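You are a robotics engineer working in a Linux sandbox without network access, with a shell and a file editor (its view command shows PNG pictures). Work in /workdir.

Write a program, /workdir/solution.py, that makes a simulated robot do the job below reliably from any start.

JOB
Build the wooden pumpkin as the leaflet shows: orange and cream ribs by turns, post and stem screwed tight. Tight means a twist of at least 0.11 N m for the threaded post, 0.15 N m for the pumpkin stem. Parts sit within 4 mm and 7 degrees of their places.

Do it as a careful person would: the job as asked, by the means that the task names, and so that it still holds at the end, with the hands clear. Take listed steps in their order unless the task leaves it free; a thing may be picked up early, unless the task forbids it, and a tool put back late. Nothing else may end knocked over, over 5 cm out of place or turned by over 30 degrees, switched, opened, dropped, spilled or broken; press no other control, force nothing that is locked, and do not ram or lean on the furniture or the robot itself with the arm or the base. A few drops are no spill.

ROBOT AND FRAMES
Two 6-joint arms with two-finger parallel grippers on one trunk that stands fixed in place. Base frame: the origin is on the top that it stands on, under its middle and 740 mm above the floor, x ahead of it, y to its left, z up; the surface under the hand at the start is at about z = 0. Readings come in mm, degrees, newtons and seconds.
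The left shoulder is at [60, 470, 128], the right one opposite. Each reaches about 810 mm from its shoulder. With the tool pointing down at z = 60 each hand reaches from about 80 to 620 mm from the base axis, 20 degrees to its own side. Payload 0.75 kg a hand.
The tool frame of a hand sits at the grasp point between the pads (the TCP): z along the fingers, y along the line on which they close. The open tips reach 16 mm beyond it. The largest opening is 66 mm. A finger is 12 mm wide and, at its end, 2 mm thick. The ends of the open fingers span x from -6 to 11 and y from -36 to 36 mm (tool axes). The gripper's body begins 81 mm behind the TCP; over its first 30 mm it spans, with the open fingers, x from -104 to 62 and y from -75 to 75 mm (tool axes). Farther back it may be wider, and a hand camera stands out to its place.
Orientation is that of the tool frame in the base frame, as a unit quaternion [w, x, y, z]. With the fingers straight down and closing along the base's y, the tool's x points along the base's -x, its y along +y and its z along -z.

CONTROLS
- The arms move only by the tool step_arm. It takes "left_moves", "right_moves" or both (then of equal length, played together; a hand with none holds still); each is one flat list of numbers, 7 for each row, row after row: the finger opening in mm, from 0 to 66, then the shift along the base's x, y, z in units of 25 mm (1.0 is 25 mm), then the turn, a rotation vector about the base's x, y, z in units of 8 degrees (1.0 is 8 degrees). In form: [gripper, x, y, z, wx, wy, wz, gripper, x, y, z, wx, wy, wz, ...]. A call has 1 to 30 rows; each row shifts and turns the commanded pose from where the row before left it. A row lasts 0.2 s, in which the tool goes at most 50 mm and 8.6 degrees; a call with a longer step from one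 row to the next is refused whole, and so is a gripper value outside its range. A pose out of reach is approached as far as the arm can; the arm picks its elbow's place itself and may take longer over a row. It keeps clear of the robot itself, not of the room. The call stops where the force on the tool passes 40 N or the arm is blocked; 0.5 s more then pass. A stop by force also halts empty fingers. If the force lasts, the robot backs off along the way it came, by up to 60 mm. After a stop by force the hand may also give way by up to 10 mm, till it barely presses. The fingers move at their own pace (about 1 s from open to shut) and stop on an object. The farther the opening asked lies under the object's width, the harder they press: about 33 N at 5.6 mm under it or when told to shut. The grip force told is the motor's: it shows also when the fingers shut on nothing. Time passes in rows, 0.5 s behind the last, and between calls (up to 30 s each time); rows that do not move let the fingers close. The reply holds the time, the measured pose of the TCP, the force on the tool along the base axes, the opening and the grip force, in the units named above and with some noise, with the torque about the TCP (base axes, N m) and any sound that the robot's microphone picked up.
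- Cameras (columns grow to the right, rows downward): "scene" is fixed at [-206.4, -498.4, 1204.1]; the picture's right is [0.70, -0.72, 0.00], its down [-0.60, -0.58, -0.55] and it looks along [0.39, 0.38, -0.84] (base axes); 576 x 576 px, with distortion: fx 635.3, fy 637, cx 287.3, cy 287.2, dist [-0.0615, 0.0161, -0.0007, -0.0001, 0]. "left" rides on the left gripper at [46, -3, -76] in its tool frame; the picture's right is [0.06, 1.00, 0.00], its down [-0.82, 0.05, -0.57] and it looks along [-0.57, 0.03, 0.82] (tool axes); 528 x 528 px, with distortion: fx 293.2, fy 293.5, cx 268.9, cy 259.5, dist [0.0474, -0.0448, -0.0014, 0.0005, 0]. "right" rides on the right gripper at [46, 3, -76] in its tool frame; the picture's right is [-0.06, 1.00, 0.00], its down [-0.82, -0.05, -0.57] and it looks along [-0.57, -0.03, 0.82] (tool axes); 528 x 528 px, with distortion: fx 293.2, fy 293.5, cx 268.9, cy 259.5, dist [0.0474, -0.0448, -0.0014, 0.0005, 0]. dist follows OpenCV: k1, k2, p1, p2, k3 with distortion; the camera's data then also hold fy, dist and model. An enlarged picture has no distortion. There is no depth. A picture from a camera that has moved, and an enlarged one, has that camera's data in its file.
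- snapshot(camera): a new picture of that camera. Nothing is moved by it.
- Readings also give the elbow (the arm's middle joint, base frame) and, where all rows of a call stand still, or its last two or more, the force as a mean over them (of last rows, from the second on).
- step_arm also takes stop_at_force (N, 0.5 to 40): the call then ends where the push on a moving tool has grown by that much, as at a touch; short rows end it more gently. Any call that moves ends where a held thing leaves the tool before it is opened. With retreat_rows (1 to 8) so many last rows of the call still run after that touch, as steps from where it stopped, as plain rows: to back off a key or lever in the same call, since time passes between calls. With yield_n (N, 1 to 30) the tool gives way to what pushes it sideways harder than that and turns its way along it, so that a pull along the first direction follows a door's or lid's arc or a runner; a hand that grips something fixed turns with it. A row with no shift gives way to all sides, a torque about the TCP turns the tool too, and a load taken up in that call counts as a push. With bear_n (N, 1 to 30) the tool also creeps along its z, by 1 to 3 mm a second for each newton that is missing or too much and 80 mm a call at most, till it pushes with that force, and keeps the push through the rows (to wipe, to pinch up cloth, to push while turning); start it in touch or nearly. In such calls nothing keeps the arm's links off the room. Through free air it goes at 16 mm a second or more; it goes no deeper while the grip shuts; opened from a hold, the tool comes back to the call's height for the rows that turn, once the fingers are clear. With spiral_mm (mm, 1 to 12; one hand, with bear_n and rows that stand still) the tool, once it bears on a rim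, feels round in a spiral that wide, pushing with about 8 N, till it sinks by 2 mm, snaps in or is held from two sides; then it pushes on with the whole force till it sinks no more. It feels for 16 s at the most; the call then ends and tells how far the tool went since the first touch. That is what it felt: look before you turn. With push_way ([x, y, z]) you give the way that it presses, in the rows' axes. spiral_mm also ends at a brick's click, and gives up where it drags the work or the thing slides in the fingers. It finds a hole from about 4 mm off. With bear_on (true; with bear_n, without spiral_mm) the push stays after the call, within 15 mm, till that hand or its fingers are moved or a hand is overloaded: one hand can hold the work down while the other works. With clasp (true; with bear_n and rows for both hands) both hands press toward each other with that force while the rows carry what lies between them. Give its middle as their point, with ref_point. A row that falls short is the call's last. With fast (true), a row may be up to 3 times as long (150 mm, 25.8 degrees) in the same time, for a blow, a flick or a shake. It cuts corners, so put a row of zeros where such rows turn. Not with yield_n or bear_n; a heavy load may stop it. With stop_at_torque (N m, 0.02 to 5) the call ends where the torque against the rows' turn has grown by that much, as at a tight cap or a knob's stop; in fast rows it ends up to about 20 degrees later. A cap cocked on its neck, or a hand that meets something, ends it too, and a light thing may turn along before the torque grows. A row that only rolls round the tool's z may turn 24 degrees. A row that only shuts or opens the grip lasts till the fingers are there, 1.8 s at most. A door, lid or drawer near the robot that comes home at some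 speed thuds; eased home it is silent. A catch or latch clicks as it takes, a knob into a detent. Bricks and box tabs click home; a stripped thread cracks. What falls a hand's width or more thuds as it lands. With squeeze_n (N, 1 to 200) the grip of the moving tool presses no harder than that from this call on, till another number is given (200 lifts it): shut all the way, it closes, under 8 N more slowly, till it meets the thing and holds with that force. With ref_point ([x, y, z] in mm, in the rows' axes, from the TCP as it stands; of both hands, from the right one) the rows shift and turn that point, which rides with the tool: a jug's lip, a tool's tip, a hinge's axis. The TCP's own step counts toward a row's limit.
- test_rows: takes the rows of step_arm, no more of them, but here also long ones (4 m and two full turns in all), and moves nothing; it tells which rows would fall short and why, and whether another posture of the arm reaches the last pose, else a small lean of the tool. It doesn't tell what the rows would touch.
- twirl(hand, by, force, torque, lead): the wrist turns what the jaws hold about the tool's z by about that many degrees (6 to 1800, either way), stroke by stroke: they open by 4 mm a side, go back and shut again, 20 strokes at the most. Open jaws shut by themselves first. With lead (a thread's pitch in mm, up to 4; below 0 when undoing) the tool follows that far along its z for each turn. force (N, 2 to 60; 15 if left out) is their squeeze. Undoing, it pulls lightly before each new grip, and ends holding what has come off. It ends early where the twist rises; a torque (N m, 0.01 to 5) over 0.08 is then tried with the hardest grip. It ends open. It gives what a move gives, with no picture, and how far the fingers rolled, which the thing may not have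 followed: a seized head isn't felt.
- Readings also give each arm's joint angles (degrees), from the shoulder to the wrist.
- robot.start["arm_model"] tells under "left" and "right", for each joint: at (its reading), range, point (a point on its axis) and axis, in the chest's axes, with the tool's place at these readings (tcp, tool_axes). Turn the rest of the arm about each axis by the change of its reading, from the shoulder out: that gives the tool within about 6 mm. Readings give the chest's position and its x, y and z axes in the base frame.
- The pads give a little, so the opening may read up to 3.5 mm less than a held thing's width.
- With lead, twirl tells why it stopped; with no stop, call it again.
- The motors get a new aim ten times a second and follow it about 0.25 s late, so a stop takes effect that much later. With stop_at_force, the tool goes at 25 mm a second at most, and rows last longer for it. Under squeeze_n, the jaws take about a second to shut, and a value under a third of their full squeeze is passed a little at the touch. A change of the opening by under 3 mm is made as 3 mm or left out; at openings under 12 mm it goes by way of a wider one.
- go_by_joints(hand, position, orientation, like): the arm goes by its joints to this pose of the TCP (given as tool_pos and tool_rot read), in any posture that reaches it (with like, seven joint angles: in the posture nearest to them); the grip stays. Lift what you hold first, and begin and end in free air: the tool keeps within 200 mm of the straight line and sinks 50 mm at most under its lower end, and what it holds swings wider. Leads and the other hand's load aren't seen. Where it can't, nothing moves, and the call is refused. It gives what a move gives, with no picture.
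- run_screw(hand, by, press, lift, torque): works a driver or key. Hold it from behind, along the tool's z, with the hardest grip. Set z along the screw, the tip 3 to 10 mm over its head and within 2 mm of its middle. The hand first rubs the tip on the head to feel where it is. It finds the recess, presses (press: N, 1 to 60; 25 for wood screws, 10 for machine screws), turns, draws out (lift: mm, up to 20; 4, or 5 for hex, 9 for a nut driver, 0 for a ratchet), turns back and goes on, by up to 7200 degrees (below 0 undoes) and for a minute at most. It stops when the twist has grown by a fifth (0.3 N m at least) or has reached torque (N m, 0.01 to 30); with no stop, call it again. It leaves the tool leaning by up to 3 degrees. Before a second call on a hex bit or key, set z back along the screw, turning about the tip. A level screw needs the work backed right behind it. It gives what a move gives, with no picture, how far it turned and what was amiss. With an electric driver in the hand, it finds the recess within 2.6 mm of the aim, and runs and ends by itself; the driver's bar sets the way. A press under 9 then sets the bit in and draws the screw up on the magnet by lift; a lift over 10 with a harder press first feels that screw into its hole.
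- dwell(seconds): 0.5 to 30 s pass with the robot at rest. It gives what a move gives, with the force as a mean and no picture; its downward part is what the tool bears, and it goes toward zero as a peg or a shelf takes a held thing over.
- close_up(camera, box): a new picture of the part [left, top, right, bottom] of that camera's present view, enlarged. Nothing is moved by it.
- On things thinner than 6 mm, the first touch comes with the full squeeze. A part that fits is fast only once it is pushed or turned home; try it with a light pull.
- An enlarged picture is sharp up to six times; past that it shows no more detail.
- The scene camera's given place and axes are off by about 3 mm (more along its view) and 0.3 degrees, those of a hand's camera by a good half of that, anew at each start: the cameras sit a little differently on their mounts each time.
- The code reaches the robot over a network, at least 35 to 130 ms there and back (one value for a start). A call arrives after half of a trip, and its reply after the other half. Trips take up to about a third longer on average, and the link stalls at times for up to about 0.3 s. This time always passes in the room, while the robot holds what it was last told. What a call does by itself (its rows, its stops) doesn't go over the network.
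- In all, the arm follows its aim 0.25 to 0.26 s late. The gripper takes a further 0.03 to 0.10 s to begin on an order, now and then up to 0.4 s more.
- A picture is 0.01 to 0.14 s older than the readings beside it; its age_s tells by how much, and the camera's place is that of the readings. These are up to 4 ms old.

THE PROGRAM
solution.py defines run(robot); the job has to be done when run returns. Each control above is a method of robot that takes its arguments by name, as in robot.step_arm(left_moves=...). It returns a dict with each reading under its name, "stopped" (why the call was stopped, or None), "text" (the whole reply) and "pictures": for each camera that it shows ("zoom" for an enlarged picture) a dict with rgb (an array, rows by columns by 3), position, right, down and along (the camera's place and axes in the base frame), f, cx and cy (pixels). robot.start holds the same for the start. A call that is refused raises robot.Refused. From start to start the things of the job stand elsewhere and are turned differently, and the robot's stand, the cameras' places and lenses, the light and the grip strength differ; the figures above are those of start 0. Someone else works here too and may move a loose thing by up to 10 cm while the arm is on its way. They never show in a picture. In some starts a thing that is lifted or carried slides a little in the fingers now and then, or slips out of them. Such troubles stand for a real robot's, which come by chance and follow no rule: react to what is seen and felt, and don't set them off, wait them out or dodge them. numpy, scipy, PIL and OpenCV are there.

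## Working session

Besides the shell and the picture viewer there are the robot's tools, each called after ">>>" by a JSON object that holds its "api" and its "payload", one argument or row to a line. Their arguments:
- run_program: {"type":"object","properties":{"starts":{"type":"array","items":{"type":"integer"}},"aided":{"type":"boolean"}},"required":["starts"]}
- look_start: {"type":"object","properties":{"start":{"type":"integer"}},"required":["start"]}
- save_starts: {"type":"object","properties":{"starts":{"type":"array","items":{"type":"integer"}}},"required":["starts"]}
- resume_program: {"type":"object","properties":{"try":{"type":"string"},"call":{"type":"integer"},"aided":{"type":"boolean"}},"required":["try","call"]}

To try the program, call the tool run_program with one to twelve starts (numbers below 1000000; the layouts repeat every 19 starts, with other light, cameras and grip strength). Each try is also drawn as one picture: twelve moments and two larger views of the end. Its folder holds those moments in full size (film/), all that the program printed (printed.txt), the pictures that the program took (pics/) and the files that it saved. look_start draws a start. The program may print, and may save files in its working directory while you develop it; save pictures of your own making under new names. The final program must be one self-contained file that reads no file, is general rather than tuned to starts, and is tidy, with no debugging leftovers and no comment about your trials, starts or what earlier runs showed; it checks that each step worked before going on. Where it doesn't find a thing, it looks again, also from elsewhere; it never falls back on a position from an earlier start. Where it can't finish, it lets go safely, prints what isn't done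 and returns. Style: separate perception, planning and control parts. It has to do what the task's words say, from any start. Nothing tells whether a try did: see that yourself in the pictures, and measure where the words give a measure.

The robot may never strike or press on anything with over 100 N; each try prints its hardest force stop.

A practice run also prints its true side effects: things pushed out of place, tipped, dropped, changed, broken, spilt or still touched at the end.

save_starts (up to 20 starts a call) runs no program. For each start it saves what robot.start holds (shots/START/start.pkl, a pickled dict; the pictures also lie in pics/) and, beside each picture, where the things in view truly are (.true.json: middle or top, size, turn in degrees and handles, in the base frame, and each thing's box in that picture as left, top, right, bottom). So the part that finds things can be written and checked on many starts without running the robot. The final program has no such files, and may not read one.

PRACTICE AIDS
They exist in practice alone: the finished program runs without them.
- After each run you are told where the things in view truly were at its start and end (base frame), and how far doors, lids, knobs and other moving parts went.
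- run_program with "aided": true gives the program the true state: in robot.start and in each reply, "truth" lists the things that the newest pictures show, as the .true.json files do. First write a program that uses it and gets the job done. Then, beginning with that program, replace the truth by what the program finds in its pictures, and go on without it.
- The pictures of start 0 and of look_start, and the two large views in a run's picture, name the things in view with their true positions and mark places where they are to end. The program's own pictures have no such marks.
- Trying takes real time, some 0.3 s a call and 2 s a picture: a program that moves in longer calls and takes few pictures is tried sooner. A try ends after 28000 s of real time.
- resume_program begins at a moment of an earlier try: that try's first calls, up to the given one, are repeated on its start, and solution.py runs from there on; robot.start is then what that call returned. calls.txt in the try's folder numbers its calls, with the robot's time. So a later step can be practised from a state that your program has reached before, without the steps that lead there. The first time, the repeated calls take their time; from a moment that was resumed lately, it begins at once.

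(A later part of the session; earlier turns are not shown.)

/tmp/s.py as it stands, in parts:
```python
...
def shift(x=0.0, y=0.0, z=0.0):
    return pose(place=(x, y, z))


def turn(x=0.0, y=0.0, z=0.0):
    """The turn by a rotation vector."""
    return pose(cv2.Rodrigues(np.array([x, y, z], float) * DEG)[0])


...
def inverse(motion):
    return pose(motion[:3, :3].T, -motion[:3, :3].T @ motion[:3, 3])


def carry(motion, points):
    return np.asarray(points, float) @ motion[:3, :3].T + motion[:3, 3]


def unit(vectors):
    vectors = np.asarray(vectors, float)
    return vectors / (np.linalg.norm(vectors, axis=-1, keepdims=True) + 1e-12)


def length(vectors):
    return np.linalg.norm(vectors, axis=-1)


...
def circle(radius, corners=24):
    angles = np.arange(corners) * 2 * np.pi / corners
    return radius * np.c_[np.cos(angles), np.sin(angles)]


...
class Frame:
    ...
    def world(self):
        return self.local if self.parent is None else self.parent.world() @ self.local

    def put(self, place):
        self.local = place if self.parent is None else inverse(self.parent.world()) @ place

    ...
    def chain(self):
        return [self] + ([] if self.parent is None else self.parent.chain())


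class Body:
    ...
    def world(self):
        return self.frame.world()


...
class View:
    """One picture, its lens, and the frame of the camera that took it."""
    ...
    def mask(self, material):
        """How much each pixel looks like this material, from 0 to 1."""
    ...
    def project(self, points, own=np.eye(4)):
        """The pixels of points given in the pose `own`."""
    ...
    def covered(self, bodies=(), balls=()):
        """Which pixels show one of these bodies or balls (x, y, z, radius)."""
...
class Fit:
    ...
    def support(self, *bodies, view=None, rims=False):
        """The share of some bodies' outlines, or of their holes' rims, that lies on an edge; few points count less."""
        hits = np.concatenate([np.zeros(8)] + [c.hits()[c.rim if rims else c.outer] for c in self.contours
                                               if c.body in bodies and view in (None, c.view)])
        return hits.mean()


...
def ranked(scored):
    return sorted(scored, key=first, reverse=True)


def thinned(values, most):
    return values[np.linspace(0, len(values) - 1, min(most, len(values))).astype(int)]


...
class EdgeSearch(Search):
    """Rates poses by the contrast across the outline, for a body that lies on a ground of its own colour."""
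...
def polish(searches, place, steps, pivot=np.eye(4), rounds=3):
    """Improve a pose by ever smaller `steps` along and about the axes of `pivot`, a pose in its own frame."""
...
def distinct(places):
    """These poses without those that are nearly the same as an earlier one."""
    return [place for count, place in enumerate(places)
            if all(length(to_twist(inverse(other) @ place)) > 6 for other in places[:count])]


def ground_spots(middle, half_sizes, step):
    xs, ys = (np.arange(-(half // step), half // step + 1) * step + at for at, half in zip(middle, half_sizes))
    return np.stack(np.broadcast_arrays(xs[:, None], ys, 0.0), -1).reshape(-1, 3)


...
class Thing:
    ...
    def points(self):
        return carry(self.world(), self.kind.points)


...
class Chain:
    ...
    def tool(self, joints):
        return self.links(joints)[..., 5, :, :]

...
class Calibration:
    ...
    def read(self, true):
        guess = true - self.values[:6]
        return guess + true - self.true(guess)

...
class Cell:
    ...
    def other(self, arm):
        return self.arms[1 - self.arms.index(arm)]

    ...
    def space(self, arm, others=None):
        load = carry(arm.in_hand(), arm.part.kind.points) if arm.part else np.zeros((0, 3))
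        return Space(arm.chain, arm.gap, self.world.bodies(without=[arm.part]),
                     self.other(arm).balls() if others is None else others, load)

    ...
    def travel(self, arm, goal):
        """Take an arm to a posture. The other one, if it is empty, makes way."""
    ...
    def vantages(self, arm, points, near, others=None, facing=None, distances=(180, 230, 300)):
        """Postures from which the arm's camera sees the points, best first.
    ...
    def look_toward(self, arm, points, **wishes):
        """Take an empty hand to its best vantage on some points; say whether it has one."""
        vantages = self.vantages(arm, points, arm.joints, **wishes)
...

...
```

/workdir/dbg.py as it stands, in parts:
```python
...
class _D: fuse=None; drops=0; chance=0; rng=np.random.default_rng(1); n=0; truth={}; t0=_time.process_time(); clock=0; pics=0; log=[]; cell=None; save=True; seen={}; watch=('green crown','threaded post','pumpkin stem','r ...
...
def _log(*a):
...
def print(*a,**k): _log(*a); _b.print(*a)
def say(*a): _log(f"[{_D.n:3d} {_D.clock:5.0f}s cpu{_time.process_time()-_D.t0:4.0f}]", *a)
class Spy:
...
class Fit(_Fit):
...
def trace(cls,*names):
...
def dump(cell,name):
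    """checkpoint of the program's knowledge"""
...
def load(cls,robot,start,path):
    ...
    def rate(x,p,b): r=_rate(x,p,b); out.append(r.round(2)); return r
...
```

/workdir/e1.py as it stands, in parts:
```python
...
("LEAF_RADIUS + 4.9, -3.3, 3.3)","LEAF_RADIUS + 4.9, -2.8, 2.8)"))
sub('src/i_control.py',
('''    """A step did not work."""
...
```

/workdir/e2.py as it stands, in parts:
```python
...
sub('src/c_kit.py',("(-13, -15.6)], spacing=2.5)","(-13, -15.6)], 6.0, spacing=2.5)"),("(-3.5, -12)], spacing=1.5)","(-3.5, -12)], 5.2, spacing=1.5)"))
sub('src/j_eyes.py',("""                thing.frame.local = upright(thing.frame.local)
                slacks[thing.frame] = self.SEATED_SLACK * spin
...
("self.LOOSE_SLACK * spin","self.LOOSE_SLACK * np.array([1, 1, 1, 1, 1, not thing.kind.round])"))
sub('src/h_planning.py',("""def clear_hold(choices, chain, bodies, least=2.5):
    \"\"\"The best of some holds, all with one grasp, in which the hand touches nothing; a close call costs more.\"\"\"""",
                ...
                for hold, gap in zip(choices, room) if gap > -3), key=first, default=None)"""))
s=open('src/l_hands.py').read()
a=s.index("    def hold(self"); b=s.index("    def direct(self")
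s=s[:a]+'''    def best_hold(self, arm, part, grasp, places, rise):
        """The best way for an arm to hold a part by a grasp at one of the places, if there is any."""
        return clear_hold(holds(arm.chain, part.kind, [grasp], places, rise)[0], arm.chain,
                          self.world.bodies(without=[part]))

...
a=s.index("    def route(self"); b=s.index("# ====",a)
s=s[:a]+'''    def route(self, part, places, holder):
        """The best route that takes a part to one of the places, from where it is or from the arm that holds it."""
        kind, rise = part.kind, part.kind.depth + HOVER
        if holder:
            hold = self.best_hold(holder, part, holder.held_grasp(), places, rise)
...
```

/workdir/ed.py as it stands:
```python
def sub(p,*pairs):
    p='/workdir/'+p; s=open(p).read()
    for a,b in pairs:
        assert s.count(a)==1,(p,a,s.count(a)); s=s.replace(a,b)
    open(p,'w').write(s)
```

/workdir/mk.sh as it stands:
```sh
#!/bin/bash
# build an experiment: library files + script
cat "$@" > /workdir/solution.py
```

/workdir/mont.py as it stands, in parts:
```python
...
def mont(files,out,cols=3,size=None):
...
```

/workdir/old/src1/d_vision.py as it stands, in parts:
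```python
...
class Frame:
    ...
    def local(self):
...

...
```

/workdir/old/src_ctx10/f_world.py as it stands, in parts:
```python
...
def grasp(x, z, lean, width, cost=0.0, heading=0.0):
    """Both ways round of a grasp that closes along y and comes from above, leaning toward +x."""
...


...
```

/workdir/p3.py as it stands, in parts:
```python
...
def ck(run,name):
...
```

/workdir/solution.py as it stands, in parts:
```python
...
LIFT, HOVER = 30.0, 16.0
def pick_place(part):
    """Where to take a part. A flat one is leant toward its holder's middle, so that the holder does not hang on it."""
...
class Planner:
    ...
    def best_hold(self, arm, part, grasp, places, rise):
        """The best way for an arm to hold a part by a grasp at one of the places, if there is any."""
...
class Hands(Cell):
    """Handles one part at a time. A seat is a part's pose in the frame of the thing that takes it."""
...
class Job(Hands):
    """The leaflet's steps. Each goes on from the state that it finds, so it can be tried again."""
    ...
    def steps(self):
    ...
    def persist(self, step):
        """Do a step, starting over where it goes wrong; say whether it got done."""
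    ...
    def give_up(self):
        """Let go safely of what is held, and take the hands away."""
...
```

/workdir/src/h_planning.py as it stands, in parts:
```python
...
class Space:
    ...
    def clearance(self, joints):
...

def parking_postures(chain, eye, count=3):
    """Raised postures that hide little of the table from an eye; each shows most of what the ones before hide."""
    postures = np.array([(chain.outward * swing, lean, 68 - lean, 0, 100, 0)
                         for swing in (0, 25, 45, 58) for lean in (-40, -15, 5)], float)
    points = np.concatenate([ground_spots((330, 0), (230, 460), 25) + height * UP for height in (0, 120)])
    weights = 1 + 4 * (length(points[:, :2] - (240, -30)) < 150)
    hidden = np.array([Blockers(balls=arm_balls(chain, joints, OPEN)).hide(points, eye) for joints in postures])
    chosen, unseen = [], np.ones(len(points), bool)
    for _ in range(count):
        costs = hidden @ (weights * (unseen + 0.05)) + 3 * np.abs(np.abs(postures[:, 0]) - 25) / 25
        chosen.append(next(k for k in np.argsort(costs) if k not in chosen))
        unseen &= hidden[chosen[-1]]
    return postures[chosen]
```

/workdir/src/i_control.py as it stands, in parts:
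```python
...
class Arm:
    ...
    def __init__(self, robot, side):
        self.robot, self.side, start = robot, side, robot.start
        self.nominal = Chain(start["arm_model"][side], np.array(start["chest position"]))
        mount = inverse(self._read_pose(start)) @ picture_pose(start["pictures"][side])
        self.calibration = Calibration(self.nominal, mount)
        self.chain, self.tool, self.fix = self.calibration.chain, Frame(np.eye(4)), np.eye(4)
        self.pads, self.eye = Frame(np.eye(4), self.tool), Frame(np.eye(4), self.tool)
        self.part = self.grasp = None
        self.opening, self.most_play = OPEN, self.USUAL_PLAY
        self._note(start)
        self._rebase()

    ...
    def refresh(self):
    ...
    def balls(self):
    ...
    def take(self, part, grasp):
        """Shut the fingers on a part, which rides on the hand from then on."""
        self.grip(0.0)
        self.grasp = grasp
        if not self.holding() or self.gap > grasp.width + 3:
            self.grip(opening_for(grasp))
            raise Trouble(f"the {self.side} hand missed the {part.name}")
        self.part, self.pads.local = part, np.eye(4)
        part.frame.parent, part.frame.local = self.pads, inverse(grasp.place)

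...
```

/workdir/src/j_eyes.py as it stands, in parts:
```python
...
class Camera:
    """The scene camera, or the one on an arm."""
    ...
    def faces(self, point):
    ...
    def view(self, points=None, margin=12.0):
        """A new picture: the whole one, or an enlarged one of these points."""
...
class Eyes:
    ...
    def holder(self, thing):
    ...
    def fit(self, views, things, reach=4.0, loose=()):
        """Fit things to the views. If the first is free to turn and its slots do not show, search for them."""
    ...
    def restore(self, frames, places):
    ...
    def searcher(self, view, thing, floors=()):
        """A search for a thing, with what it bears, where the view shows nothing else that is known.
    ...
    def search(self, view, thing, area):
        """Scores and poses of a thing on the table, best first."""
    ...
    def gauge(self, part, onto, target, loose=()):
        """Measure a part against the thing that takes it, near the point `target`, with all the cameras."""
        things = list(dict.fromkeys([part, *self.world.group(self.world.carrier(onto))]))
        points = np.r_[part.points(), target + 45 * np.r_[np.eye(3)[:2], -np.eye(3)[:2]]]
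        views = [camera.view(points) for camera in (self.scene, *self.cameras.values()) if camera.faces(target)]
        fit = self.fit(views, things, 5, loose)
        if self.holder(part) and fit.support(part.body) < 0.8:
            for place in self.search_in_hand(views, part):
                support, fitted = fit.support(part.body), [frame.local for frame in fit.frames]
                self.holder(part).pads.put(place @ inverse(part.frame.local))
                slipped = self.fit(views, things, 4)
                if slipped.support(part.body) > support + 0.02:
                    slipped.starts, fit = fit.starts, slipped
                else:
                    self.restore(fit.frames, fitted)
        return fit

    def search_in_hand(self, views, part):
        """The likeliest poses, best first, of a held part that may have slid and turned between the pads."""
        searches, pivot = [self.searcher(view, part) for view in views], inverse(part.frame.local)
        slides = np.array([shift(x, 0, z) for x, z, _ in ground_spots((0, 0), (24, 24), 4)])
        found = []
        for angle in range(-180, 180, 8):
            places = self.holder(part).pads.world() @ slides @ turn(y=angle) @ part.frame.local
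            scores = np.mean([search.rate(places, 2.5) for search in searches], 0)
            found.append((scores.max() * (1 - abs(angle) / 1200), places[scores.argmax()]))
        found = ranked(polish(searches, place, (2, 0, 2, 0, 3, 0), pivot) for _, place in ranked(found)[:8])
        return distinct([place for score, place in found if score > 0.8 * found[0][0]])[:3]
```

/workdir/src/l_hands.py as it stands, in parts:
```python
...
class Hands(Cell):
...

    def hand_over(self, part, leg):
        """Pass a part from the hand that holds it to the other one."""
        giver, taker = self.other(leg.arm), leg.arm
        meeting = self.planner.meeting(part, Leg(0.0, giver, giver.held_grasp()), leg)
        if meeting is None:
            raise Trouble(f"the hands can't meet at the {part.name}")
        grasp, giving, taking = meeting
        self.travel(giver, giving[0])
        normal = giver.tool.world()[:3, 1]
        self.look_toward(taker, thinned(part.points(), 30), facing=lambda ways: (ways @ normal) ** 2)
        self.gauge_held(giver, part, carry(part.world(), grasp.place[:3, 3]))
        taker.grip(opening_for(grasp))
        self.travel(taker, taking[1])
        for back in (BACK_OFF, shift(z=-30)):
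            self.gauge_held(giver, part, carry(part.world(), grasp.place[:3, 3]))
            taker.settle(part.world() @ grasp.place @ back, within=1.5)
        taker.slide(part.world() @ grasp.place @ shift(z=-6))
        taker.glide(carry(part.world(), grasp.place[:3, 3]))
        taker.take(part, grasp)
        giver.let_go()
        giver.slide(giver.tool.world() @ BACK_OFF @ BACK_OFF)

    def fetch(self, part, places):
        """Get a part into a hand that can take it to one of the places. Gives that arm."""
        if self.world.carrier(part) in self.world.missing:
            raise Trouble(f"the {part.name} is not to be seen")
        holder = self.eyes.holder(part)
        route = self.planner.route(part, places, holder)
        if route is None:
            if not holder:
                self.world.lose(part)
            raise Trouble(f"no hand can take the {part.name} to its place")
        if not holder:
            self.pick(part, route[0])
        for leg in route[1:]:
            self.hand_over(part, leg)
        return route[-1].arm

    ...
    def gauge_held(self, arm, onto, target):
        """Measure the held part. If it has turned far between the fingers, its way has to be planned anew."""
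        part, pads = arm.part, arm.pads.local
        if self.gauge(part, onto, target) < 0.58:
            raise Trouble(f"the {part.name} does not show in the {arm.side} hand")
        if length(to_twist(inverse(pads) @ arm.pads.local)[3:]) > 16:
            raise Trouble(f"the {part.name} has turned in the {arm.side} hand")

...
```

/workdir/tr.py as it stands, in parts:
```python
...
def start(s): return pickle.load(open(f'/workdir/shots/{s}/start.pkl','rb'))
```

```bash
cd /workdir && cat > p20.py <<'EOF'
exec(open('p3.py').read().split("def limit")[0])
import sys, multiprocessing as mp, collections
def trial(args):
    run,name,angle,dx,dz=args
    c=ck(run,name); w=c.world
    pi,oi,target,pics=pickle.load(open(f'runs/{run}/{name}.pics','rb')); pics=dict(pics)
    part,onto=w.things[pi],w.things[oi]; arm=c.eyes.holder(part)
    Camera.view=lambda s,points=None,margin=12.0: View(pics[s.name],s.frame,s.lens.table_colour)
    Camera.faces=lambda s,p: s.name in pics
    true=part.world(); arm.pads.local=arm.pads.local@shift(dx,0,dz)@turn(y=angle)
    t=time.process_time(); fit=c.eyes.gauge(part,onto,target); t=time.process_time()-t
    d=part.world(); e=length(carry(d,part.kind.tip)-carry(true,part.kind.tip)); a=np.degrees(np.arccos(np.clip(d[:3,2]@true[:3,2],-1,1)))
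    return run,name,part.name.split()[-1],angle,dx,dz,round(e,1),round(a,1),round(fit.support(part.body),2),round(t,1)
if __name__=='__main__':
    rng=np.random.default_rng(int(sys.argv[2])); jobs=[]
    for f in sorted(glob.glob(f'runs/{sys.argv[1]}*/g*.pics')):
        run,name=f.split('/')[1],f.split('/')[2][:3]
        leaf=pickle.load(open(f,'rb'))[0] in (12,13,14,15,16)
        for k in range(int(sys.argv[3])*(4 if leaf else 1)):
            jobs.append((run,name,int(rng.choice([-1,1])*rng.choice([0,10,20,30,40,50,60,80,100,140])),*rng.integers(-14,15,2).tolist()))
    with mp.Pool() as p: res=p.map(trial,jobs,chunksize=2)
    by=collections.defaultdict(list)
    for r in res: by[r[2]].append(r)
    for k,r in by.items():
        bad=[x for x in r if x[6]>1.2 or x[7]>2]
        print(k,len(r),'bad',len(bad),'time max',max(x[9] for x in r),'good sup min',min(x[8] for x in r if x not in bad))
        for x in bad[:12]: print('    ',x[0][4:],*x[1:])
EOF
nproc; export OMP_NUM_THREADS=1 OPENBLAS_NUM_THREADS=1; time python3 p20.py 072 0 3
```

```text
2
post 36 bad 17 time max 1.2 good sup min 0.79
     start1003 g01 post 0 -12 -14 6.2 0.1 0.7 0.8
     start1003 g01 post -100 4 12 9.0 0.1 0.72 1.0
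     start1003 g01 post 50 2 13 11.2 0.1 0.73 0.9
     start1003 g01 post -100 2 -14 21.1 0.3 0.69 0.9
     start1003 g01 post 80 10 -9 7.1 0.1 0.75 0.9
     start1003 g01 post -100 -14 1 18.6 0.1 0.7 0.7
     start1003 g01 post -20 -1 -2 13.9 0.2 0.72 0.8
     start1003 g01 post 0 -14 -11 7.4 0.1 0.73 1.0
     start288419 g01 post 100 -10 0 12.4 0.1 0.74 1.1
     start288419 g01 post 30 2 14 10.4 0.4 0.63 1.1
     start288419 g01 post -100 -7 9 4.3 0.4 0.73 1.1
     start288419 g01 post -60 1 13 4.7 0.2 0.76 1.1
rib 72 bad 18 time max 2.3 good sup min 0.83
     start1003 g02 rib -140 9 14 1.6 0.1 0.78 0.9
     start1003 g03 rib 10 2 6 25.0 17.3 0.58 1.0
     start1003 g07 rib 30 2 -10 27.2 18.8 0.68 1.8
     start1003 g07 rib 40 11 9 1.9 0.2 0.89 1.8
     start1003 g08 rib 20 12 5 244.9 130.2 0.44 1.8
     start288419 g06 rib 100 -8 -1 1.3 0.1 0.89 1.8
     start288419 g06 rib 140 -6 -11 1.3 0.1 0.9 1.8
     start288419 g07 rib 40 -13 -10 2.4 0.8 0.87 1.9
     start288419 g09 rib 0 -13 2 21.1 14.5 0.64 2.1
     start323846 g02 rib 40 12 -7 1.6 0.5 0.9 1.0
     start323846 g02 rib 0 4 -14 1.7 0.4 0.9 1.0
     start323846 g07 rib 100 6 7 31.6 20.1 0.5 1.9
crown 36 bad 13 time max 2.5 good sup min 0.93
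     start1003 g10 crown -40 -1 13 5.1 179.7 0.74 2.1
     start1003 g10 crown 60 -4 14 5.1 179.7 0.72 2.1
     start1003 g10 crown 140 -14 -1 5.1 179.6 0.73 2.1
     start1003 g10 crown 80 -3 0 5.1 179.7 0.73 2.1
     start1003 g10 crown -50 -8 8 5.7 175.9 0.61 2.2
     start1003 g10 crown -40 -6 7 5.1 179.6 0.75 2.1
     start1003 g10 crown 80 12 13 5.1 179.7 0.75 2.2
     start1003 g10 crown 140 5 14 5.1 179.6 0.74 2.4
     start1003 g10 crown -140 9 13 5.1 179.8 0.71 2.5
     start288419 g10 crown 100 -2 3 5.2 179.5 0.83 2.4
     start288419 g10 crown 140 -4 8 5.2 179.5 0.84 2.4
     start288419 g10 crown 80 -6 8 5.2 179.5 0.85 2.4
stem 36 bad 3 time max 2.4 good sup min 0.83
     start323846 g11 stem 80 8 1 42.2 164.2 0.68 2.2
     start323846 g11 stem 40 8 -1 42.2 164.4 0.67 2.3
     start323846 g11 stem -80 8 10 42.2 164.0 0.64 2.4
leaf 72 bad 7 time max 2.8 good sup min 0.84
     start288419 g13 leaf 50 8 -11 9.4 9.7 0.65 2.7
     start288419 g13 leaf -80 -9 -6 10.1 10.1 0.63 2.7
     start288419 g13 leaf 10 14 11 4.7 9.7 0.69 2.7
     start288419 g13 leaf -50 -5 0 84.1 177.7 0.62 2.6
     start288419 g13 leaf 100 13 -12 4.5 3.6 0.61 2.8
     start288419 g13 leaf -50 2 -14 33.0 45.7 0.73 2.8
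     start288419 g13 leaf 10 4 11 10.4 10.6 0.65 2.5
real	3m48.097s
user	7m26.362s
sys	0m1.734s
```

```bash
cd /workdir && cat > p21.py <<'EOF'
exec(open('p3.py').read().split("def limit")[0])
import sys, multiprocessing as mp, collections
def cands(self,views,part,mode):
    pads,pivot=self.holder(part).pads.world(),inverse(part.frame.local)
    col=[self.searcher(view, part) for view in views]
    edg=[EdgeSearch(view, part.frame, [part.body], view.covered(balls=self.balls())) for view in views]
    searches={'c':col,'e':edg,'b':col+edg}[mode]
    slides = np.array([shift(x, 0, z) for x, z, _ in ground_spots((0, 0), (24, 24), 3)])
    step=250/length(carry(part.frame.local,part.kind.points)).max()
    found = []
    for angle in np.arange(-80, 81, step):
        places = pads @ slides @ turn(y=angle) @ part.frame.local
        scores = np.mean([search.rate(places, 3.0) for search in searches], 0)
        found += [(scores[k], places[k]) for k in np.argsort(-scores)[:3]]
    found = ranked(polish(searches, place, (2, 0, 2, 0, step/2, 0), pivot, rounds=2) for place in distinct([p for _, p in ranked(found)[:40]])[:8])
    return distinct([place for score, place in found])
def trial(args):
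    run,name,perts=args
    c=ck(run,name); w=c.world
    pi,oi,target,pics=pickle.load(open(f'runs/{run}/{name}.pics','rb')); pics=dict(pics)
    part,onto=w.things[pi],w.things[oi]; arm=c.eyes.holder(part)
    views=[View(pics[s.name],s.frame,s.lens.table_colour) for s in (c.eyes.scene,*c.eyes.cameras.values()) if s.name in pics]
    true=part.world(); p0=arm.pads.local; out=[]
    for angle,dx,dz in perts:
        arm.pads.local=p0@shift(dx,0,dz)@turn(y=angle)
        for mode in 'ceb':
            t=time.process_time(); cs=cands(c.eyes,views,part,mode); t=time.process_time()-t
            e=[length(carry(d,part.kind.points)-carry(true,part.kind.points)).max() for d in cs]
            out.append((part.name.split()[-1],mode,next((k for k,x in enumerate(e) if x<4),9),t,run[9:]+name))
    return out
if __name__=='__main__':
    rng=np.random.default_rng(0); jobs=[]
    for f in sorted(glob.glob(f'runs/{sys.argv[1]}*/g*.pics')):
        run,name=f.split('/')[1],f.split('/')[2][:3]
        leaf=pickle.load(open(f,'rb'))[0] in (12,13,14,15,16)
        jobs.append((run,name,[(rng.uniform(-70,70),*rng.uniform(-14,14,2)) for k in range(3 if leaf else 1)]))
    with mp.Pool() as p: res=sum(p.map(trial,jobs,chunksize=1),[])
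    by=collections.defaultdict(list)
    for r in res: by[r[:2]].append(r)
    for k,r in sorted(by.items()): print(k,''.join(str(x[2]) for x in r),round(max(x[3] for x in r),1),sorted({x[4] for x in r if x[2]>2}))
EOF
export OMP_NUM_THREADS=1 OPENBLAS_NUM_THREADS=1; time python3 p21.py 072
```

```text
('crown', 'b') 190000000 0.9 ['1003g10']
('crown', 'c') 919000000 0.5 ['1003g10']
('crown', 'e') 099499990 0.5 ['1003g10', '288419g10', '323846g10']
('leaf', 'b') 000000000999000000 1.0 ['288419g13']
('leaf', 'c') 001000009999000000 0.5 ['288419g12', '288419g13']
('leaf', 'e') 095090999999999000 0.6 ['1003g12', '1003g13', '288419g12', '288419g13', '323846g12']
('post', 'b') 010991000 2.0 ['288419g01']
('post', 'c') 992999200 1.0 ['1003g01', '288419g01']
('post', 'e') 099999910 1.1 ['1003g01', '288419g01', '323846g01']
('rib', 'b') 000000000000000900000001 2.1 ['288419g09']
('rib', 'c') 900900000001000990000101 1.1 ['1003g02', '1003g05', '288419g09', '323846g02']
('rib', 'e') 000000000000000000000000 1.2 []
('stem', 'b') 000099111 0.7 ['288419g11']
('stem', 'c') 000000122 0.4 []
('stem', 'e') 999259944 0.5 ['1003g11', '288419g11', '323846g11']
real	1m36.436s
user	3m7.378s
sys	0m0.580s
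```

```bash
cd /workdir && cat > p22.py <<'EOF'
exec(open('p3.py').read().split("def limit")[0])
from mont import mont
ims=[]
for run,name in (('072_start288419','g13'),('072_start288419','g01')):
    c=ck(run,name); w=c.world
    pi,oi,target,pics=pickle.load(open(f'runs/{run}/{name}.pics','rb')); pics=dict(pics); part=w.things[pi]
    views=[View(pics[s.name],s.frame,s.lens.table_colour) for s in (c.eyes.scene,*c.eyes.cameras.values()) if s.name in pics]
    for v in views:
        s=c.eyes.searcher(v,part); m=s.masks[part.material]
        im=v.rgb.copy()
        for p in v.project(part.body.shape.points,part.world()): cv2.circle(im,tuple(np.round(p).astype(int)),1,(255,0,255),-1)
        ims+=[im,(np.dstack([m,v.mask(part.material),s.unseen])*255).astype(np.uint8)]
        print(name,s.rate(part.world()[None],3.0),EdgeSearch(v,part.frame,[part.body],v.covered(balls=c.eyes.balls())).rate(part.world()[None],3.0))
mont(ims,'/tmp/m1.png',6,280)
EOF
python3 p22.py
```

```text
g13 [0.23] [0.23]
g13 [0.31] [0.4]
g13 [0.16] [0.52]
g01 [0.6] [0.6]
g01 [0.] [0.59]
g01 [0.84] [0.68]
```

View /tmp/m1.png

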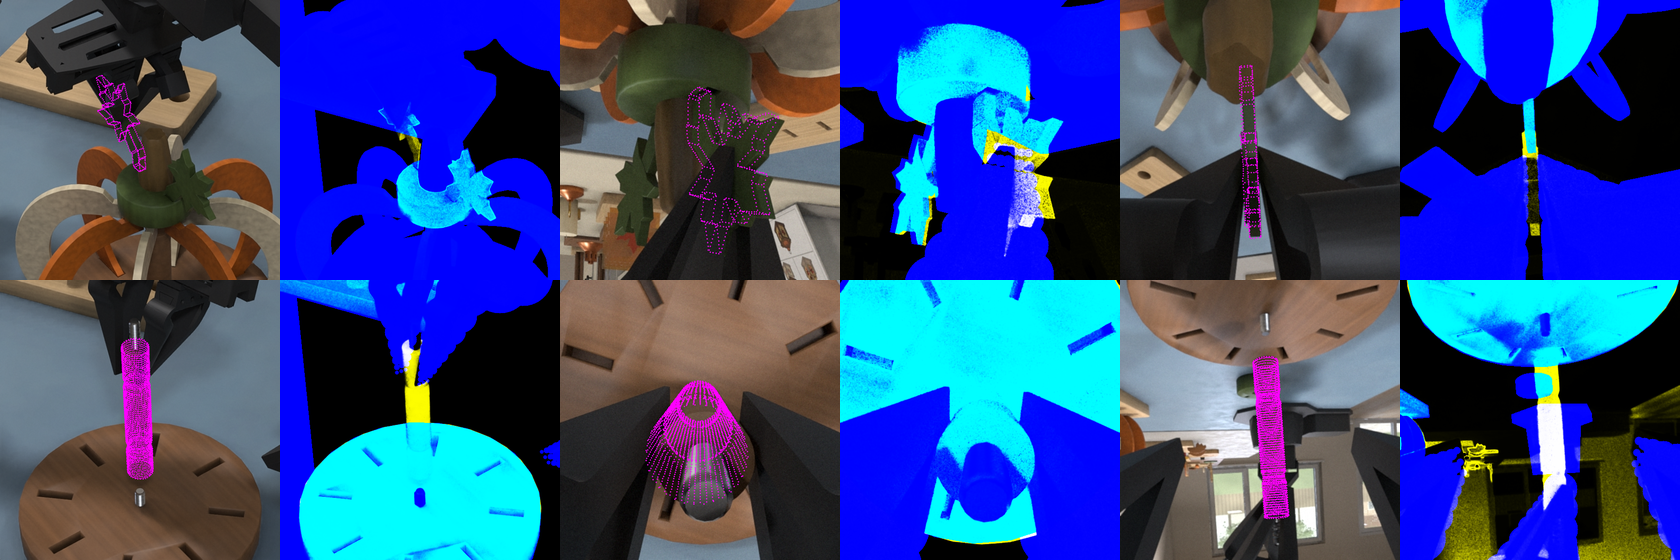

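```bash
cd /workdir && python3 - <<'EOF'
s=open('src/j_eyes.py').read()
i=s.index("        fit = self.fit(views, things, 5, loose)\n        if self.holder(part) and fit.support")
s=s[:i]+'''        fit = self.fit(views, things, 5, loose)
        if self.holder(part) and fit.support(part.body) < 0.8:
            for place in self.search_in_hand(views, part):
                support, fitted = fit.support(part.body), [frame.local for frame in fit.frames]
                if support > 0.85:
                    break
                self.holder(part).pads.put(place @ inverse(part.frame.local))
                slipped = self.fit(views, things, 5)
                if slipped.support(part.body) > support + 0.02:
                    slipped.starts, fit = fit.starts, slipped
                else:
                    self.restore(fit.frames, fitted)
        return fit

    def search_in_hand(self, views, part):
        """The likeliest poses, best first, of a held part that may have slid and turned between the pads."""
        behind = [thing.body for thing in self.world.things if thing is not part]
        searches = [self.searcher(view, part, behind) for view in views]
        searches += [EdgeSearch(view, part.frame, [part.body], view.covered(balls=self.balls())) for view in views]
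        slides = self.holder(part).pads.world() @ [shift(x, 0, z) for x, z, _ in ground_spots((0, 0), (24, 24), 3)]
        step, found = 250 / length(carry(part.frame.local, part.kind.points)).max(), []
        for angle in np.arange(-80, 81, step):
            places = slides @ turn(y=angle) @ part.frame.local
            scores = np.mean([search.rate(places, 3.0) for search in searches], 0)
            found += [(scores[k], places[k]) for k in np.argsort(-scores)[:3]]
        found = ranked(polish(searches, place, (2, 0, 2, 0, step / 2, 0), inverse(part.frame.local), rounds=2)
                       for place in distinct([place for _, place in ranked(found)[:40]])[:8])
        return distinct([place for _, place in found])[:5]
'''
open('src/j_eyes.py','w').write(s)
EOF
sed -i 's/\[0,10,20,30,40,50,60,80,100,140\]/[0,0,10,20,30,40,50,60,70]/; s/x\[6\]>1.2 or x\[7\]>2/x[6]>2.5 or x[7]>2.5/' p20.py; export OMP_NUM_THREADS=1 OPENBLAS_NUM_THREADS=1; time python3 p20.py 072 0 2
```

```text
post 24 bad 2 time max 3.3 good sup min 0.77
     start288419 g01 post 50 -6 -14 4.1 0.5 0.72 3.2
     start288419 g01 post -50 -10 0 3.2 0.4 0.74 3.3
rib 48 bad 1 time max 5.0 good sup min 0.84
     start323846 g09 rib -50 -6 10 2.9 2.0 0.72 4.8
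crown 24 bad 1 time max 4.3 good sup min 0.94
     start323846 g10 crown -70 4 14 7.8 66.4 0.54 4.3
stem 24 bad 0 time max 4.3 good sup min 0.83
leaf 48 bad 6 time max 5.1 good sup min 0.87
     start288419 g13 leaf 30 2 7 31.2 0.8 0.65 5.1
     start288419 g13 leaf 0 6 7 31.5 10.6 0.6 5.1
     start288419 g13 leaf 60 -8 -1 31.5 60.2 0.61 5.1
     start288419 g13 leaf 70 -11 8 34.6 66.8 0.62 4.8
     start288419 g13 leaf 70 -6 -11 24.2 3.6 0.58 5.0
     start288419 g13 leaf 0 -11 -12 13.4 0.2 0.62 4.8
real	3m35.988s
user	7m0.387s
sys	0m2.239s
```

```bash
cd /workdir && python3 - <<'EOF'
from ed import sub
sub('src/i_control.py',
("        self.part = self.grasp = None\n","        self.part, self.grasp, self.examined = None, None, False\n"),
("        self.part, self.pads.local = part, np.eye(4)\n","        self.part, self.pads.local, self.examined = part, np.eye(4), False\n"))
sub('src/l_hands.py',
('''        normal = giver.tool.world()[:3, 1]
        self.look_toward(taker, thinned(part.points(), 30), facing=lambda ways: (ways @ normal) ** 2)
        self.gauge_held(giver, part, carry(part.world(), grasp.place[:3, 3]))
''','''        self.examine(giver)
'''),
('''    def hand_over(self, part, leg):''','''    def examine(self, arm):
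        """Measure the held part in free air, with the other hand's camera facing the side on which it is pinched."""
        normal, arm.examined = arm.tool.world()[:3, 1], True
        self.look_toward(self.other(arm), thinned(arm.part.points(), 30), facing=lambda ways: (ways @ normal) ** 2)
        self.gauge_held(arm, arm.part, arm.tool.world()[:3, 3])

    def hand_over(self, part, leg):'''),
('''        holder = self.eyes.holder(part)
        route =''','''        holder = self.eyes.holder(part)
        if holder:
            self.travel(holder, showing_posture(holder.chain))
            self.examine(holder)
        route ='''),
('''        """Measure the held part. If it has turned far between the fingers, its way has to be planned anew."""
        part, pads = arm.part, arm.pads.local
        if self.gauge(part, onto, target) < 0.58:
            raise''','''        """Measure the held part, which has to show well unless it has been examined.

        If it has turned far between the fingers, its way has to be planned anew.
        """
        part, pads = arm.part, arm.pads.local
        if self.gauge(part, onto, target) < (0.5 if arm.examined else 0.7):
            arm.pads.local = pads
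            raise'''))
sub('src/h_planning.py',('''def parking_postures(''','''def showing_posture(chain):
    """A posture that holds a part high over the middle of the table, with one finger's back toward the other arm."""
    return np.array([-55 * chain.outward, 0, 62, 0, 105, -55 * chain.outward], float)


def parking_postures('''))
EOF
cat > p23.py <<'EOF'
exec(open('p3.py').read().split("def limit")[0])
for run,name in (('072_start288419','g13'),('072_start288419','g09'),('072_start1003','g02'),('072_start1003','g03'),('072_start323846','g01'),('072_start323846','g11')):
    c=ck(run,name); arm=next(a for a in c.arms if a.part); o=c.other(arm)
    j=showing_posture(arm.chain); arm.read=arm.calibration.read(j); arm.fix=np.eye(4); arm.refresh()
    o.read=o.calibration.read(c.parks[o][0]); o.refresh()
    n=arm.tool.world()[:3,1]
    v=c.vantages(o,thinned(arm.part.points(),30),o.joints,facing=lambda ways:(ways@n)**2)
    eye=(o.chain.tool(v[0])@o.calibration.mount)[:3,3]; d=arm.part.points().mean(0)-eye
    print(arm.side,arm.part.name,arm.tool.world()[:3,3],n,'clear',c.space(arm).clearance(j),'vantages',len(v),unit(d)@n,length(d),c.eyes.scene.faces(arm.tool.world()[:3,3]))
EOF
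python3 p23.py
```

```text
right leaf [ 267.95 -159.99  373.8 ] [-0.04  0.98  0.18] clear [40.] vantages 6 -0.9856951833340329 180.00314941024104 True
right cream rib [ 267.95 -159.99  373.8 ] [-0.04  0.98  0.18] clear [40.] vantages 8 -0.9441444566142481 230.24509411085424 True
left orange rib [266.24 162.82 373.44] [ 0.02  0.98 -0.19] clear [40.] vantages 10 0.9611188506589011 179.89181812277138 True
left orange rib [266.24 162.82 373.44] [ 0.02  0.98 -0.19] clear [40.] vantages 10 0.9893629705089299 179.41325262663867 True
left post [269.09 179.5  374.02] [-0.01  0.98 -0.19] clear [40.] vantages 8 0.9838011841701707 180.0205059547645 True
right stem [ 267.19 -168.    373.61] [0.01 0.98 0.19] clear [40.] vantages 4 -0.954325861804068 230.2976318638319 True
```

```bash
cd /workdir && cat > x21.py <<'EOF'
# dev run in which parts are truly taken with a turned grasp while the program believes the planned one
trace(Hands,'hand_over','swivel','withdraw','examine')
trace(Job,'recover','take_stock')
_rf=Hands.reach_for; _pk=Hands.pick; _D.picking=False
SPAN={'leaf':(1.0,30,65),'rib':(0.3,12,35),'post':(0.6,8,25),'stem':(0.6,10,40),'crown':(0.5,5,16)}
def _pick(s,part,leg):
    _D.picking=True
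    try: _pk(s,part,leg)
    finally: _D.picking=False
def _reach(s,arm,part,grasp):
    p,lo,hi=SPAN[part.name.split()[-1]]
    if _D.picking and not getattr(part,'done',0) and _D.rng.random()<p:
        part.done=1
        for _ in range(12):
            a,z=_D.rng.choice([-1,1])*_D.rng.uniform(lo,hi),-_D.rng.uniform(0,6)*(part.name!='crown')
            g=grasp._replace(place=grasp.place@shift(z=8)@turn(y=a)@shift(z=z-8))
            h=s.planner.best_hold(arm,part,g,[pick_place(part)],LIFT)
            if h and h.cost<4: say('SKEW',part.name,round(a),round(z)); grasp=g; break
    _rf(s,arm,part,grasp)
Hands.pick=_pick; Hands.reach_for=_reach
def run(robot):
    job=Job(Spy(robot)); steps=job.steps(); _D.save=False
    _D.rng=np.random.default_rng(int(abs(robot.start['right_ft_force'][1])*1000+abs(robot.start['left_tool_pos'][0])*10+abs(robot.start['left_tool_pos'][1])*77))
    try:
        while steps and job.persist(steps[0][1]):
            dump(job,"s%02d"%(16-len(steps))); steps.pop(0); _D.save=True
        if steps: job.give_up(); _b.print("NOT DONE: "+", ".join(n for n,_ in steps))
        else: _b.print("BUILT")
    except Exception: _b.print(_tb.format_exc()[-1200:])
def print(*a,**k): _log(*a)
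EOF
./mk.sh src/[a-y]_*.py dbg.py x21.py; python3 -c "import ast;ast.parse(open('solution.py').read())"
cat > rep2.sh <<'EOF'
#!/bin/bash
for d in runs/$1_*; do echo "== $d"; grep -E "SKEW|^Trouble|hand_over|STOPPED|ERROR|may not" $d/log.txt | grep -v "TROUBLE in" | sed -E 's/ +[0-9]+s cpu *[0-9]+\]/]/; s/Trouble: the //; s/ (left|right) hand//' | cut -c1-70 | tr '\n' ';'; echo; done
EOF
chmod +x rep2.sh
```

```text
(no output)
```

>>> {"api": "run_program", "payload": {
  "starts": [288419,1012,1024,1019],
  "aided": true
}}

```text
start 288419: the program ran to its end; ended at 1866 s after 1440 calls; force stops 0; side effects: none; picture: runs/073_start288419/film.png
truly, at the start (base frame, mm): round pumpkin base middle [188.0, 44.0, 19.0], turned -106.0 degrees; orange rib middle [400.0, 390.0, 78.0], turned -167.0 degrees; cream rib middle [420.0, 304.0, 78.0], turned -167.0 degrees; orange rib middle [410.0, 347.0, 78.0], turned -167.0 degrees; cream rib middle [423.0, -301.0, 78.0], turned 146.0 degrees; orange rib middle [448.0, -265.0, 78.0], turned 146.0 degrees; cream rib middle [430.0, 261.0, 78.0], turned -167.0 degrees; orange rib middle [398.0, -337.0, 78.0], turned 146.0 degrees; cream rib middle [373.0, -373.0, 78.0], turned 146.0 degrees; green crown middle [156.0, 246.0, 11.0], turned -118.0 degrees; wooden leaf middle [152.0, -240.0, 43.0], turned -165.0 degrees; wooden leaf middle [163.0, -283.0, 43.0], turned -165.0 degrees; threaded post middle [434.0, 217.0, 81.0], turned 103.0 degrees; pumpkin stem middle [226.0, -137.0, 22.0], turned 91.0 degrees; short rib rack middle [405.0, -315.0, 11.0], turned -124.0 degrees; long rib rack middle [414.0, 302.0, 11.0], turned -77.0 degrees
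truly, at the end (base frame, mm): round pumpkin base middle [187.0, 44.0, 19.0], turned -106.0 degrees; orange rib middle [205.0, 105.0, 80.0], turned 74.0 degrees; cream rib middle [156.0, 99.0, 80.0], turned 119.0 degrees; orange rib middle [126.0, 62.0, 80.0], turned 164.0 degrees; cream rib middle [132.0, 13.0, 80.0], turned -151.0 degrees; orange rib middle [248.0, 27.0, 80.0], turned -16.0 degrees; cream rib middle [243.0, 75.0, 80.0], turned 29.0 degrees; orange rib middle [170.0, -17.0, 80.0], turned -106.0 degrees; cream rib middle [218.0, -11.0, 80.0], turned -61.0 degrees; green crown middle [187.0, 44.0, 153.0], turned -104.0 degrees; wooden leaf middle [176.0, 1.0, 184.0], turned -104.0 degrees; wooden leaf middle [198.0, 87.0, 184.0], turned 76.0 degrees; threaded post middle [187.0, 44.0, 99.0], turned -152.0 degrees; pumpkin stem middle [187.0, 44.0, 186.0], turned -157.0 degrees; leaf pane middle [280.0, -839.0, 66.0], turned 0.0 degrees; leaf pane middle [280.0, -887.0, 66.0], turned 0.0 degrees
BUILT

start 1012: the program ran to its end; ended at 1625 s after 1328 calls; force stops 0; side effects: none; picture: runs/073_start1012/film.png
truly, at the start (base frame, mm): round pumpkin base middle [212.0, -77.0, 19.0], turned -94.0 degrees; orange rib middle [431.0, 369.0, 78.0], turned 160.0 degrees; cream rib middle [401.0, 286.0, 78.0], turned 160.0 degrees; orange rib middle [416.0, 328.0, 78.0], turned 160.0 degrees; cream rib middle [517.0, -250.0, 78.0], turned 165.0 degrees; orange rib middle [528.0, -207.0, 78.0], turned 165.0 degrees; cream rib middle [386.0, 245.0, 78.0], turned 160.0 degrees; orange rib middle [506.0, -292.0, 78.0], turned 165.0 degrees; cream rib middle [495.0, -335.0, 78.0], turned 165.0 degrees; green crown middle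 [195.0, 122.0, 11.0], turned -92.0 degrees; wooden leaf middle [273.0, -322.0, 43.0], turned 149.0 degrees; wooden leaf middle [250.0, -360.0, 43.0], turned 149.0 degrees; threaded post middle [365.0, 206.0, 81.0], turned 70.0 degrees; pumpkin stem middle [229.0, -223.0, 22.0], turned 116.0 degrees; long rib rack middle [395.0, 289.0, 11.0], turned -110.0 degrees; short rib rack middle [505.0, -269.0, 11.0], turned -105.0 degrees
truly, at the end (base frame, mm): round pumpkin base middle [213.0, -76.0, 19.0], turned -97.0 degrees; orange rib middle [262.0, -37.0, 80.0], turned 38.0 degrees; cream rib middle [205.0, -139.0, 80.0], turned -96.0 degrees; orange rib middle [163.0, -116.0, 80.0], turned -142.0 degrees; cream rib middle [276.0, -83.0, 80.0], turned -7.0 degrees; orange rib middle [252.0, -126.0, 80.0], turned -52.0 degrees; cream rib middle [220.0, -14.0, 80.0], turned 83.0 degrees; orange rib middle [173.0, -26.0, 80.0], turned 129.0 degrees; cream rib middle [150.0, -69.0, 80.0], turned 173.0 degrees; green crown middle [212.0, -76.0, 153.0], turned -51.0 degrees; wooden leaf middle [184.0, -41.0, 184.0], turned 129.0 degrees; wooden leaf middle [239.0, -110.0, 185.0], turned -52.0 degrees; threaded post middle [213.0, -76.0, 99.0], turned -143.0 degrees; pumpkin stem middle [213.0, -76.0, 186.0], turned 139.0 degrees; leaf pane middle [280.0, -939.0, 66.0], turned 0.0 degrees; leaf pane middle [280.0, -987.0, 66.0], turned 0.0 degrees
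BUILT

start 1024: the program ran to its end; ended at 2355 s after 1966 calls; force stops 0; side effects: none; picture: runs/073_start1024/film.png
truly, at the start (base frame, mm): round pumpkin base middle [258.0, -1.0, 19.0], turned -123.0 degrees; orange rib middle [484.0, 471.0, 78.0], turned 174.0 degrees; cream rib middle [475.0, 383.0, 78.0], turned 174.0 degrees; orange rib middle [480.0, 427.0, 78.0], turned 174.0 degrees; cream rib middle [506.0, -329.0, 78.0], turned -157.0 degrees; orange rib middle [489.0, -289.0, 78.0], turned -157.0 degrees; cream rib middle [471.0, 339.0, 78.0], turned 174.0 degrees; orange rib middle [523.0, -370.0, 78.0], turned -157.0 degrees; cream rib middle [540.0, -411.0, 78.0], turned -157.0 degrees; green crown middle [318.0, 236.0, 11.0], turned -111.0 degrees; wooden leaf middle [181.0, -233.0, 43.0], turned -149.0 degrees; wooden leaf middle [204.0, -271.0, 43.0], turned -149.0 degrees; threaded post middle [460.0, 296.0, 81.0], turned 84.0 degrees; pumpkin stem middle [345.0, -178.0, 22.0], turned 95.0 degrees; short rib rack middle [508.0, -352.0, 11.0], turned -67.0 degrees; long rib rack middle [469.0, 384.0, 11.0], turned -96.0 degrees
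truly, at the end (base frame, mm): round pumpkin base middle [259.0, 2.0, 19.0], turned -123.0 degrees; orange rib middle [205.0, 36.0, 80.0], turned 148.0 degrees; cream rib middle [320.0, 15.0, 80.0], turned 12.0 degrees; orange rib middle [293.0, 55.0, 80.0], turned 57.0 degrees; cream rib middle [197.0, -14.0, 80.0], turned -168.0 degrees; orange rib middle [311.0, -35.0, 80.0], turned -33.0 degrees; cream rib middle [245.0, 64.0, 80.0], turned 103.0 degrees; orange rib middle [224.0, -52.0, 80.0], turned -123.0 degrees; cream rib middle [272.0, -60.0, 80.0], turned -78.0 degrees; green crown middle [259.0, 1.0, 153.0], turned 142.0 degrees; wooden leaf middle [589.0, -310.0, 27.0], turned 14.0 degrees; wooden leaf middle [204.0, -272.0, 43.0], turned -149.0 degrees; threaded post middle [259.0, 2.0, 99.0], turned -180.0 degrees; pumpkin stem middle [259.0, 2.0, 186.0], turned 111.0 degrees; leaf pane middle [330.0, -889.0, 66.0], turned 0.0 degrees; leaf pane middle [330.0, -937.0, 66.0], turned 0.0 degrees
NOT DONE: leaf 1, leaf 2, the last look

start 1019: the program ran to its end; ended at 2318 s after 1825 calls; force stops 0; side effects: none; picture: runs/073_start1019/film.png
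truly, at the start (base frame, mm): round pumpkin base middle [236.0, -41.0, 19.0], turned -71.0 degrees; orange rib middle [451.0, 400.0, 78.0], turned -156.0 degrees; cream rib middle [487.0, 319.0, 78.0], turned -156.0 degrees; orange rib middle [469.0, 360.0, 78.0], turned -156.0 degrees; cream rib middle [437.0, -299.0, 78.0], turned 171.0 degrees; orange rib middle [444.0, -256.0, 78.0], turned 171.0 degrees; cream rib middle [505.0, 279.0, 78.0], turned -156.0 degrees; orange rib middle [430.0, -342.0, 78.0], turned 171.0 degrees; cream rib middle [423.0, -386.0, 78.0], turned 171.0 degrees; green crown middle [307.0, 140.0, 11.0], turned -59.0 degrees; wooden leaf middle [168.0, -264.0, 43.0], turned -163.0 degrees; wooden leaf middle [181.0, -306.0, 43.0], turned -163.0 degrees; threaded post middle [517.0, 236.0, 81.0], turned 114.0 degrees; pumpkin stem middle [287.0, -211.0, 22.0], turned 84.0 degrees; short rib rack middle [427.0, -320.0, 11.0], turned -99.0 degrees; long rib rack middle [481.0, 317.0, 11.0], turned -66.0 degrees
truly, at the end (base frame, mm): round pumpkin base middle [229.0, -66.0, 19.0], turned -61.0 degrees; orange rib middle [246.0, -5.0, 80.0], turned 74.0 degrees; cream rib middle [284.0, -35.0, 80.0], turned 29.0 degrees; orange rib middle [168.0, -48.0, 80.0], turned 164.0 degrees; cream rib middle [259.0, -121.0, 80.0], turned -61.0 degrees; orange rib middle [289.0, -84.0, 80.0], turned -16.0 degrees; cream rib middle [198.0, -10.0, 80.0], turned 119.0 degrees; orange rib middle [211.0, -126.0, 80.0], turned -106.0 degrees; cream rib middle [173.0, -96.0, 80.0], turned -151.0 degrees; green crown middle [228.0, -65.0, 153.0], turned 163.0 degrees; wooden leaf middle [186.0, -53.0, 184.0], turned 163.0 degrees; wooden leaf middle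 [270.0, -79.0, 184.0], turned -17.0 degrees; threaded post middle [229.0, -66.0, 99.0], turned -27.0 degrees; pumpkin stem middle [229.0, -66.0, 186.0], turned 111.0 degrees; leaf pane middle [330.0, -939.0, 66.0], turned 0.0 degrees; leaf pane middle [330.0, -987.0, 66.0], turned 0.0 degrees
BUILT
```

```bash
cd /workdir && ./rep2.sh 073
```

```text
== runs/073_start1012
[ 50] SKEW post -23 -1;post has turned in the.;[841] SKEW crown 6 0;[903] SKEW stem -13 -5;[1139] SKEW leaf 32 -5;leaf has turned in the.;[1216] SKEW leaf 64 -4;leaf sticks in the leaf block.;leaf is not where it was.;
== runs/073_start1019
[ 51] SKEW post -24 -5;post has turned in the.;[300] SKEW orange rib -17 -3;orange rib has turned in the.;[527] SKEW orange rib 21 -4;orange rib has turned in the.;[610] SKEW cream rib -24 -4;cream rib has turned in the.;[657] hand_over cream rib;[684] hand_over cream rib;[755] SKEW cream rib 21 -1;cream rib does not show in the.;[803] hand_over cream rib;[832] hand_over cream rib;cream rib does not go in.;[1033] hand_over cream rib;[1068] hand_over cream rib;[1340] SKEW stem -14 -4;[1603] SKEW leaf 33 -5;leaf has turned in the.;[1680] SKEW leaf 49 -4;leaf has turned in the.;[1720] hand_over leaf;[1750] hand_over leaf;
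== runs/073_start1024
[ 49] SKEW post 14 -5;left arm can't go straight there.;[885] SKEW stem -17 -6;[1134] SKEW leaf 30 -2;leaf has turned in the.;right arm can't go straight there.;leaf does not go in.;leaf does not go in.;leaf does not go in.;leaf does not go in.;leaf does not go in.;leaf does not go in.;right hand has no room to hold the leaf.;
== runs/073_start288419
[ 71] SKEW post 9 -3;[439] SKEW orange rib -17 -3;[642] SKEW cream rib 17 -1;cream rib has turned in the.;[905] SKEW stem -36 -3;right hand missed the stem.;[958] hand_over stem;[1209] SKEW leaf 37 -1;leaf has turned in the.;[1253] hand_over leaf;[1276] hand_over leaf;[1338] SKEW leaf -44 -4;leaf has turned in the.;[1371] hand_over leaf;
```

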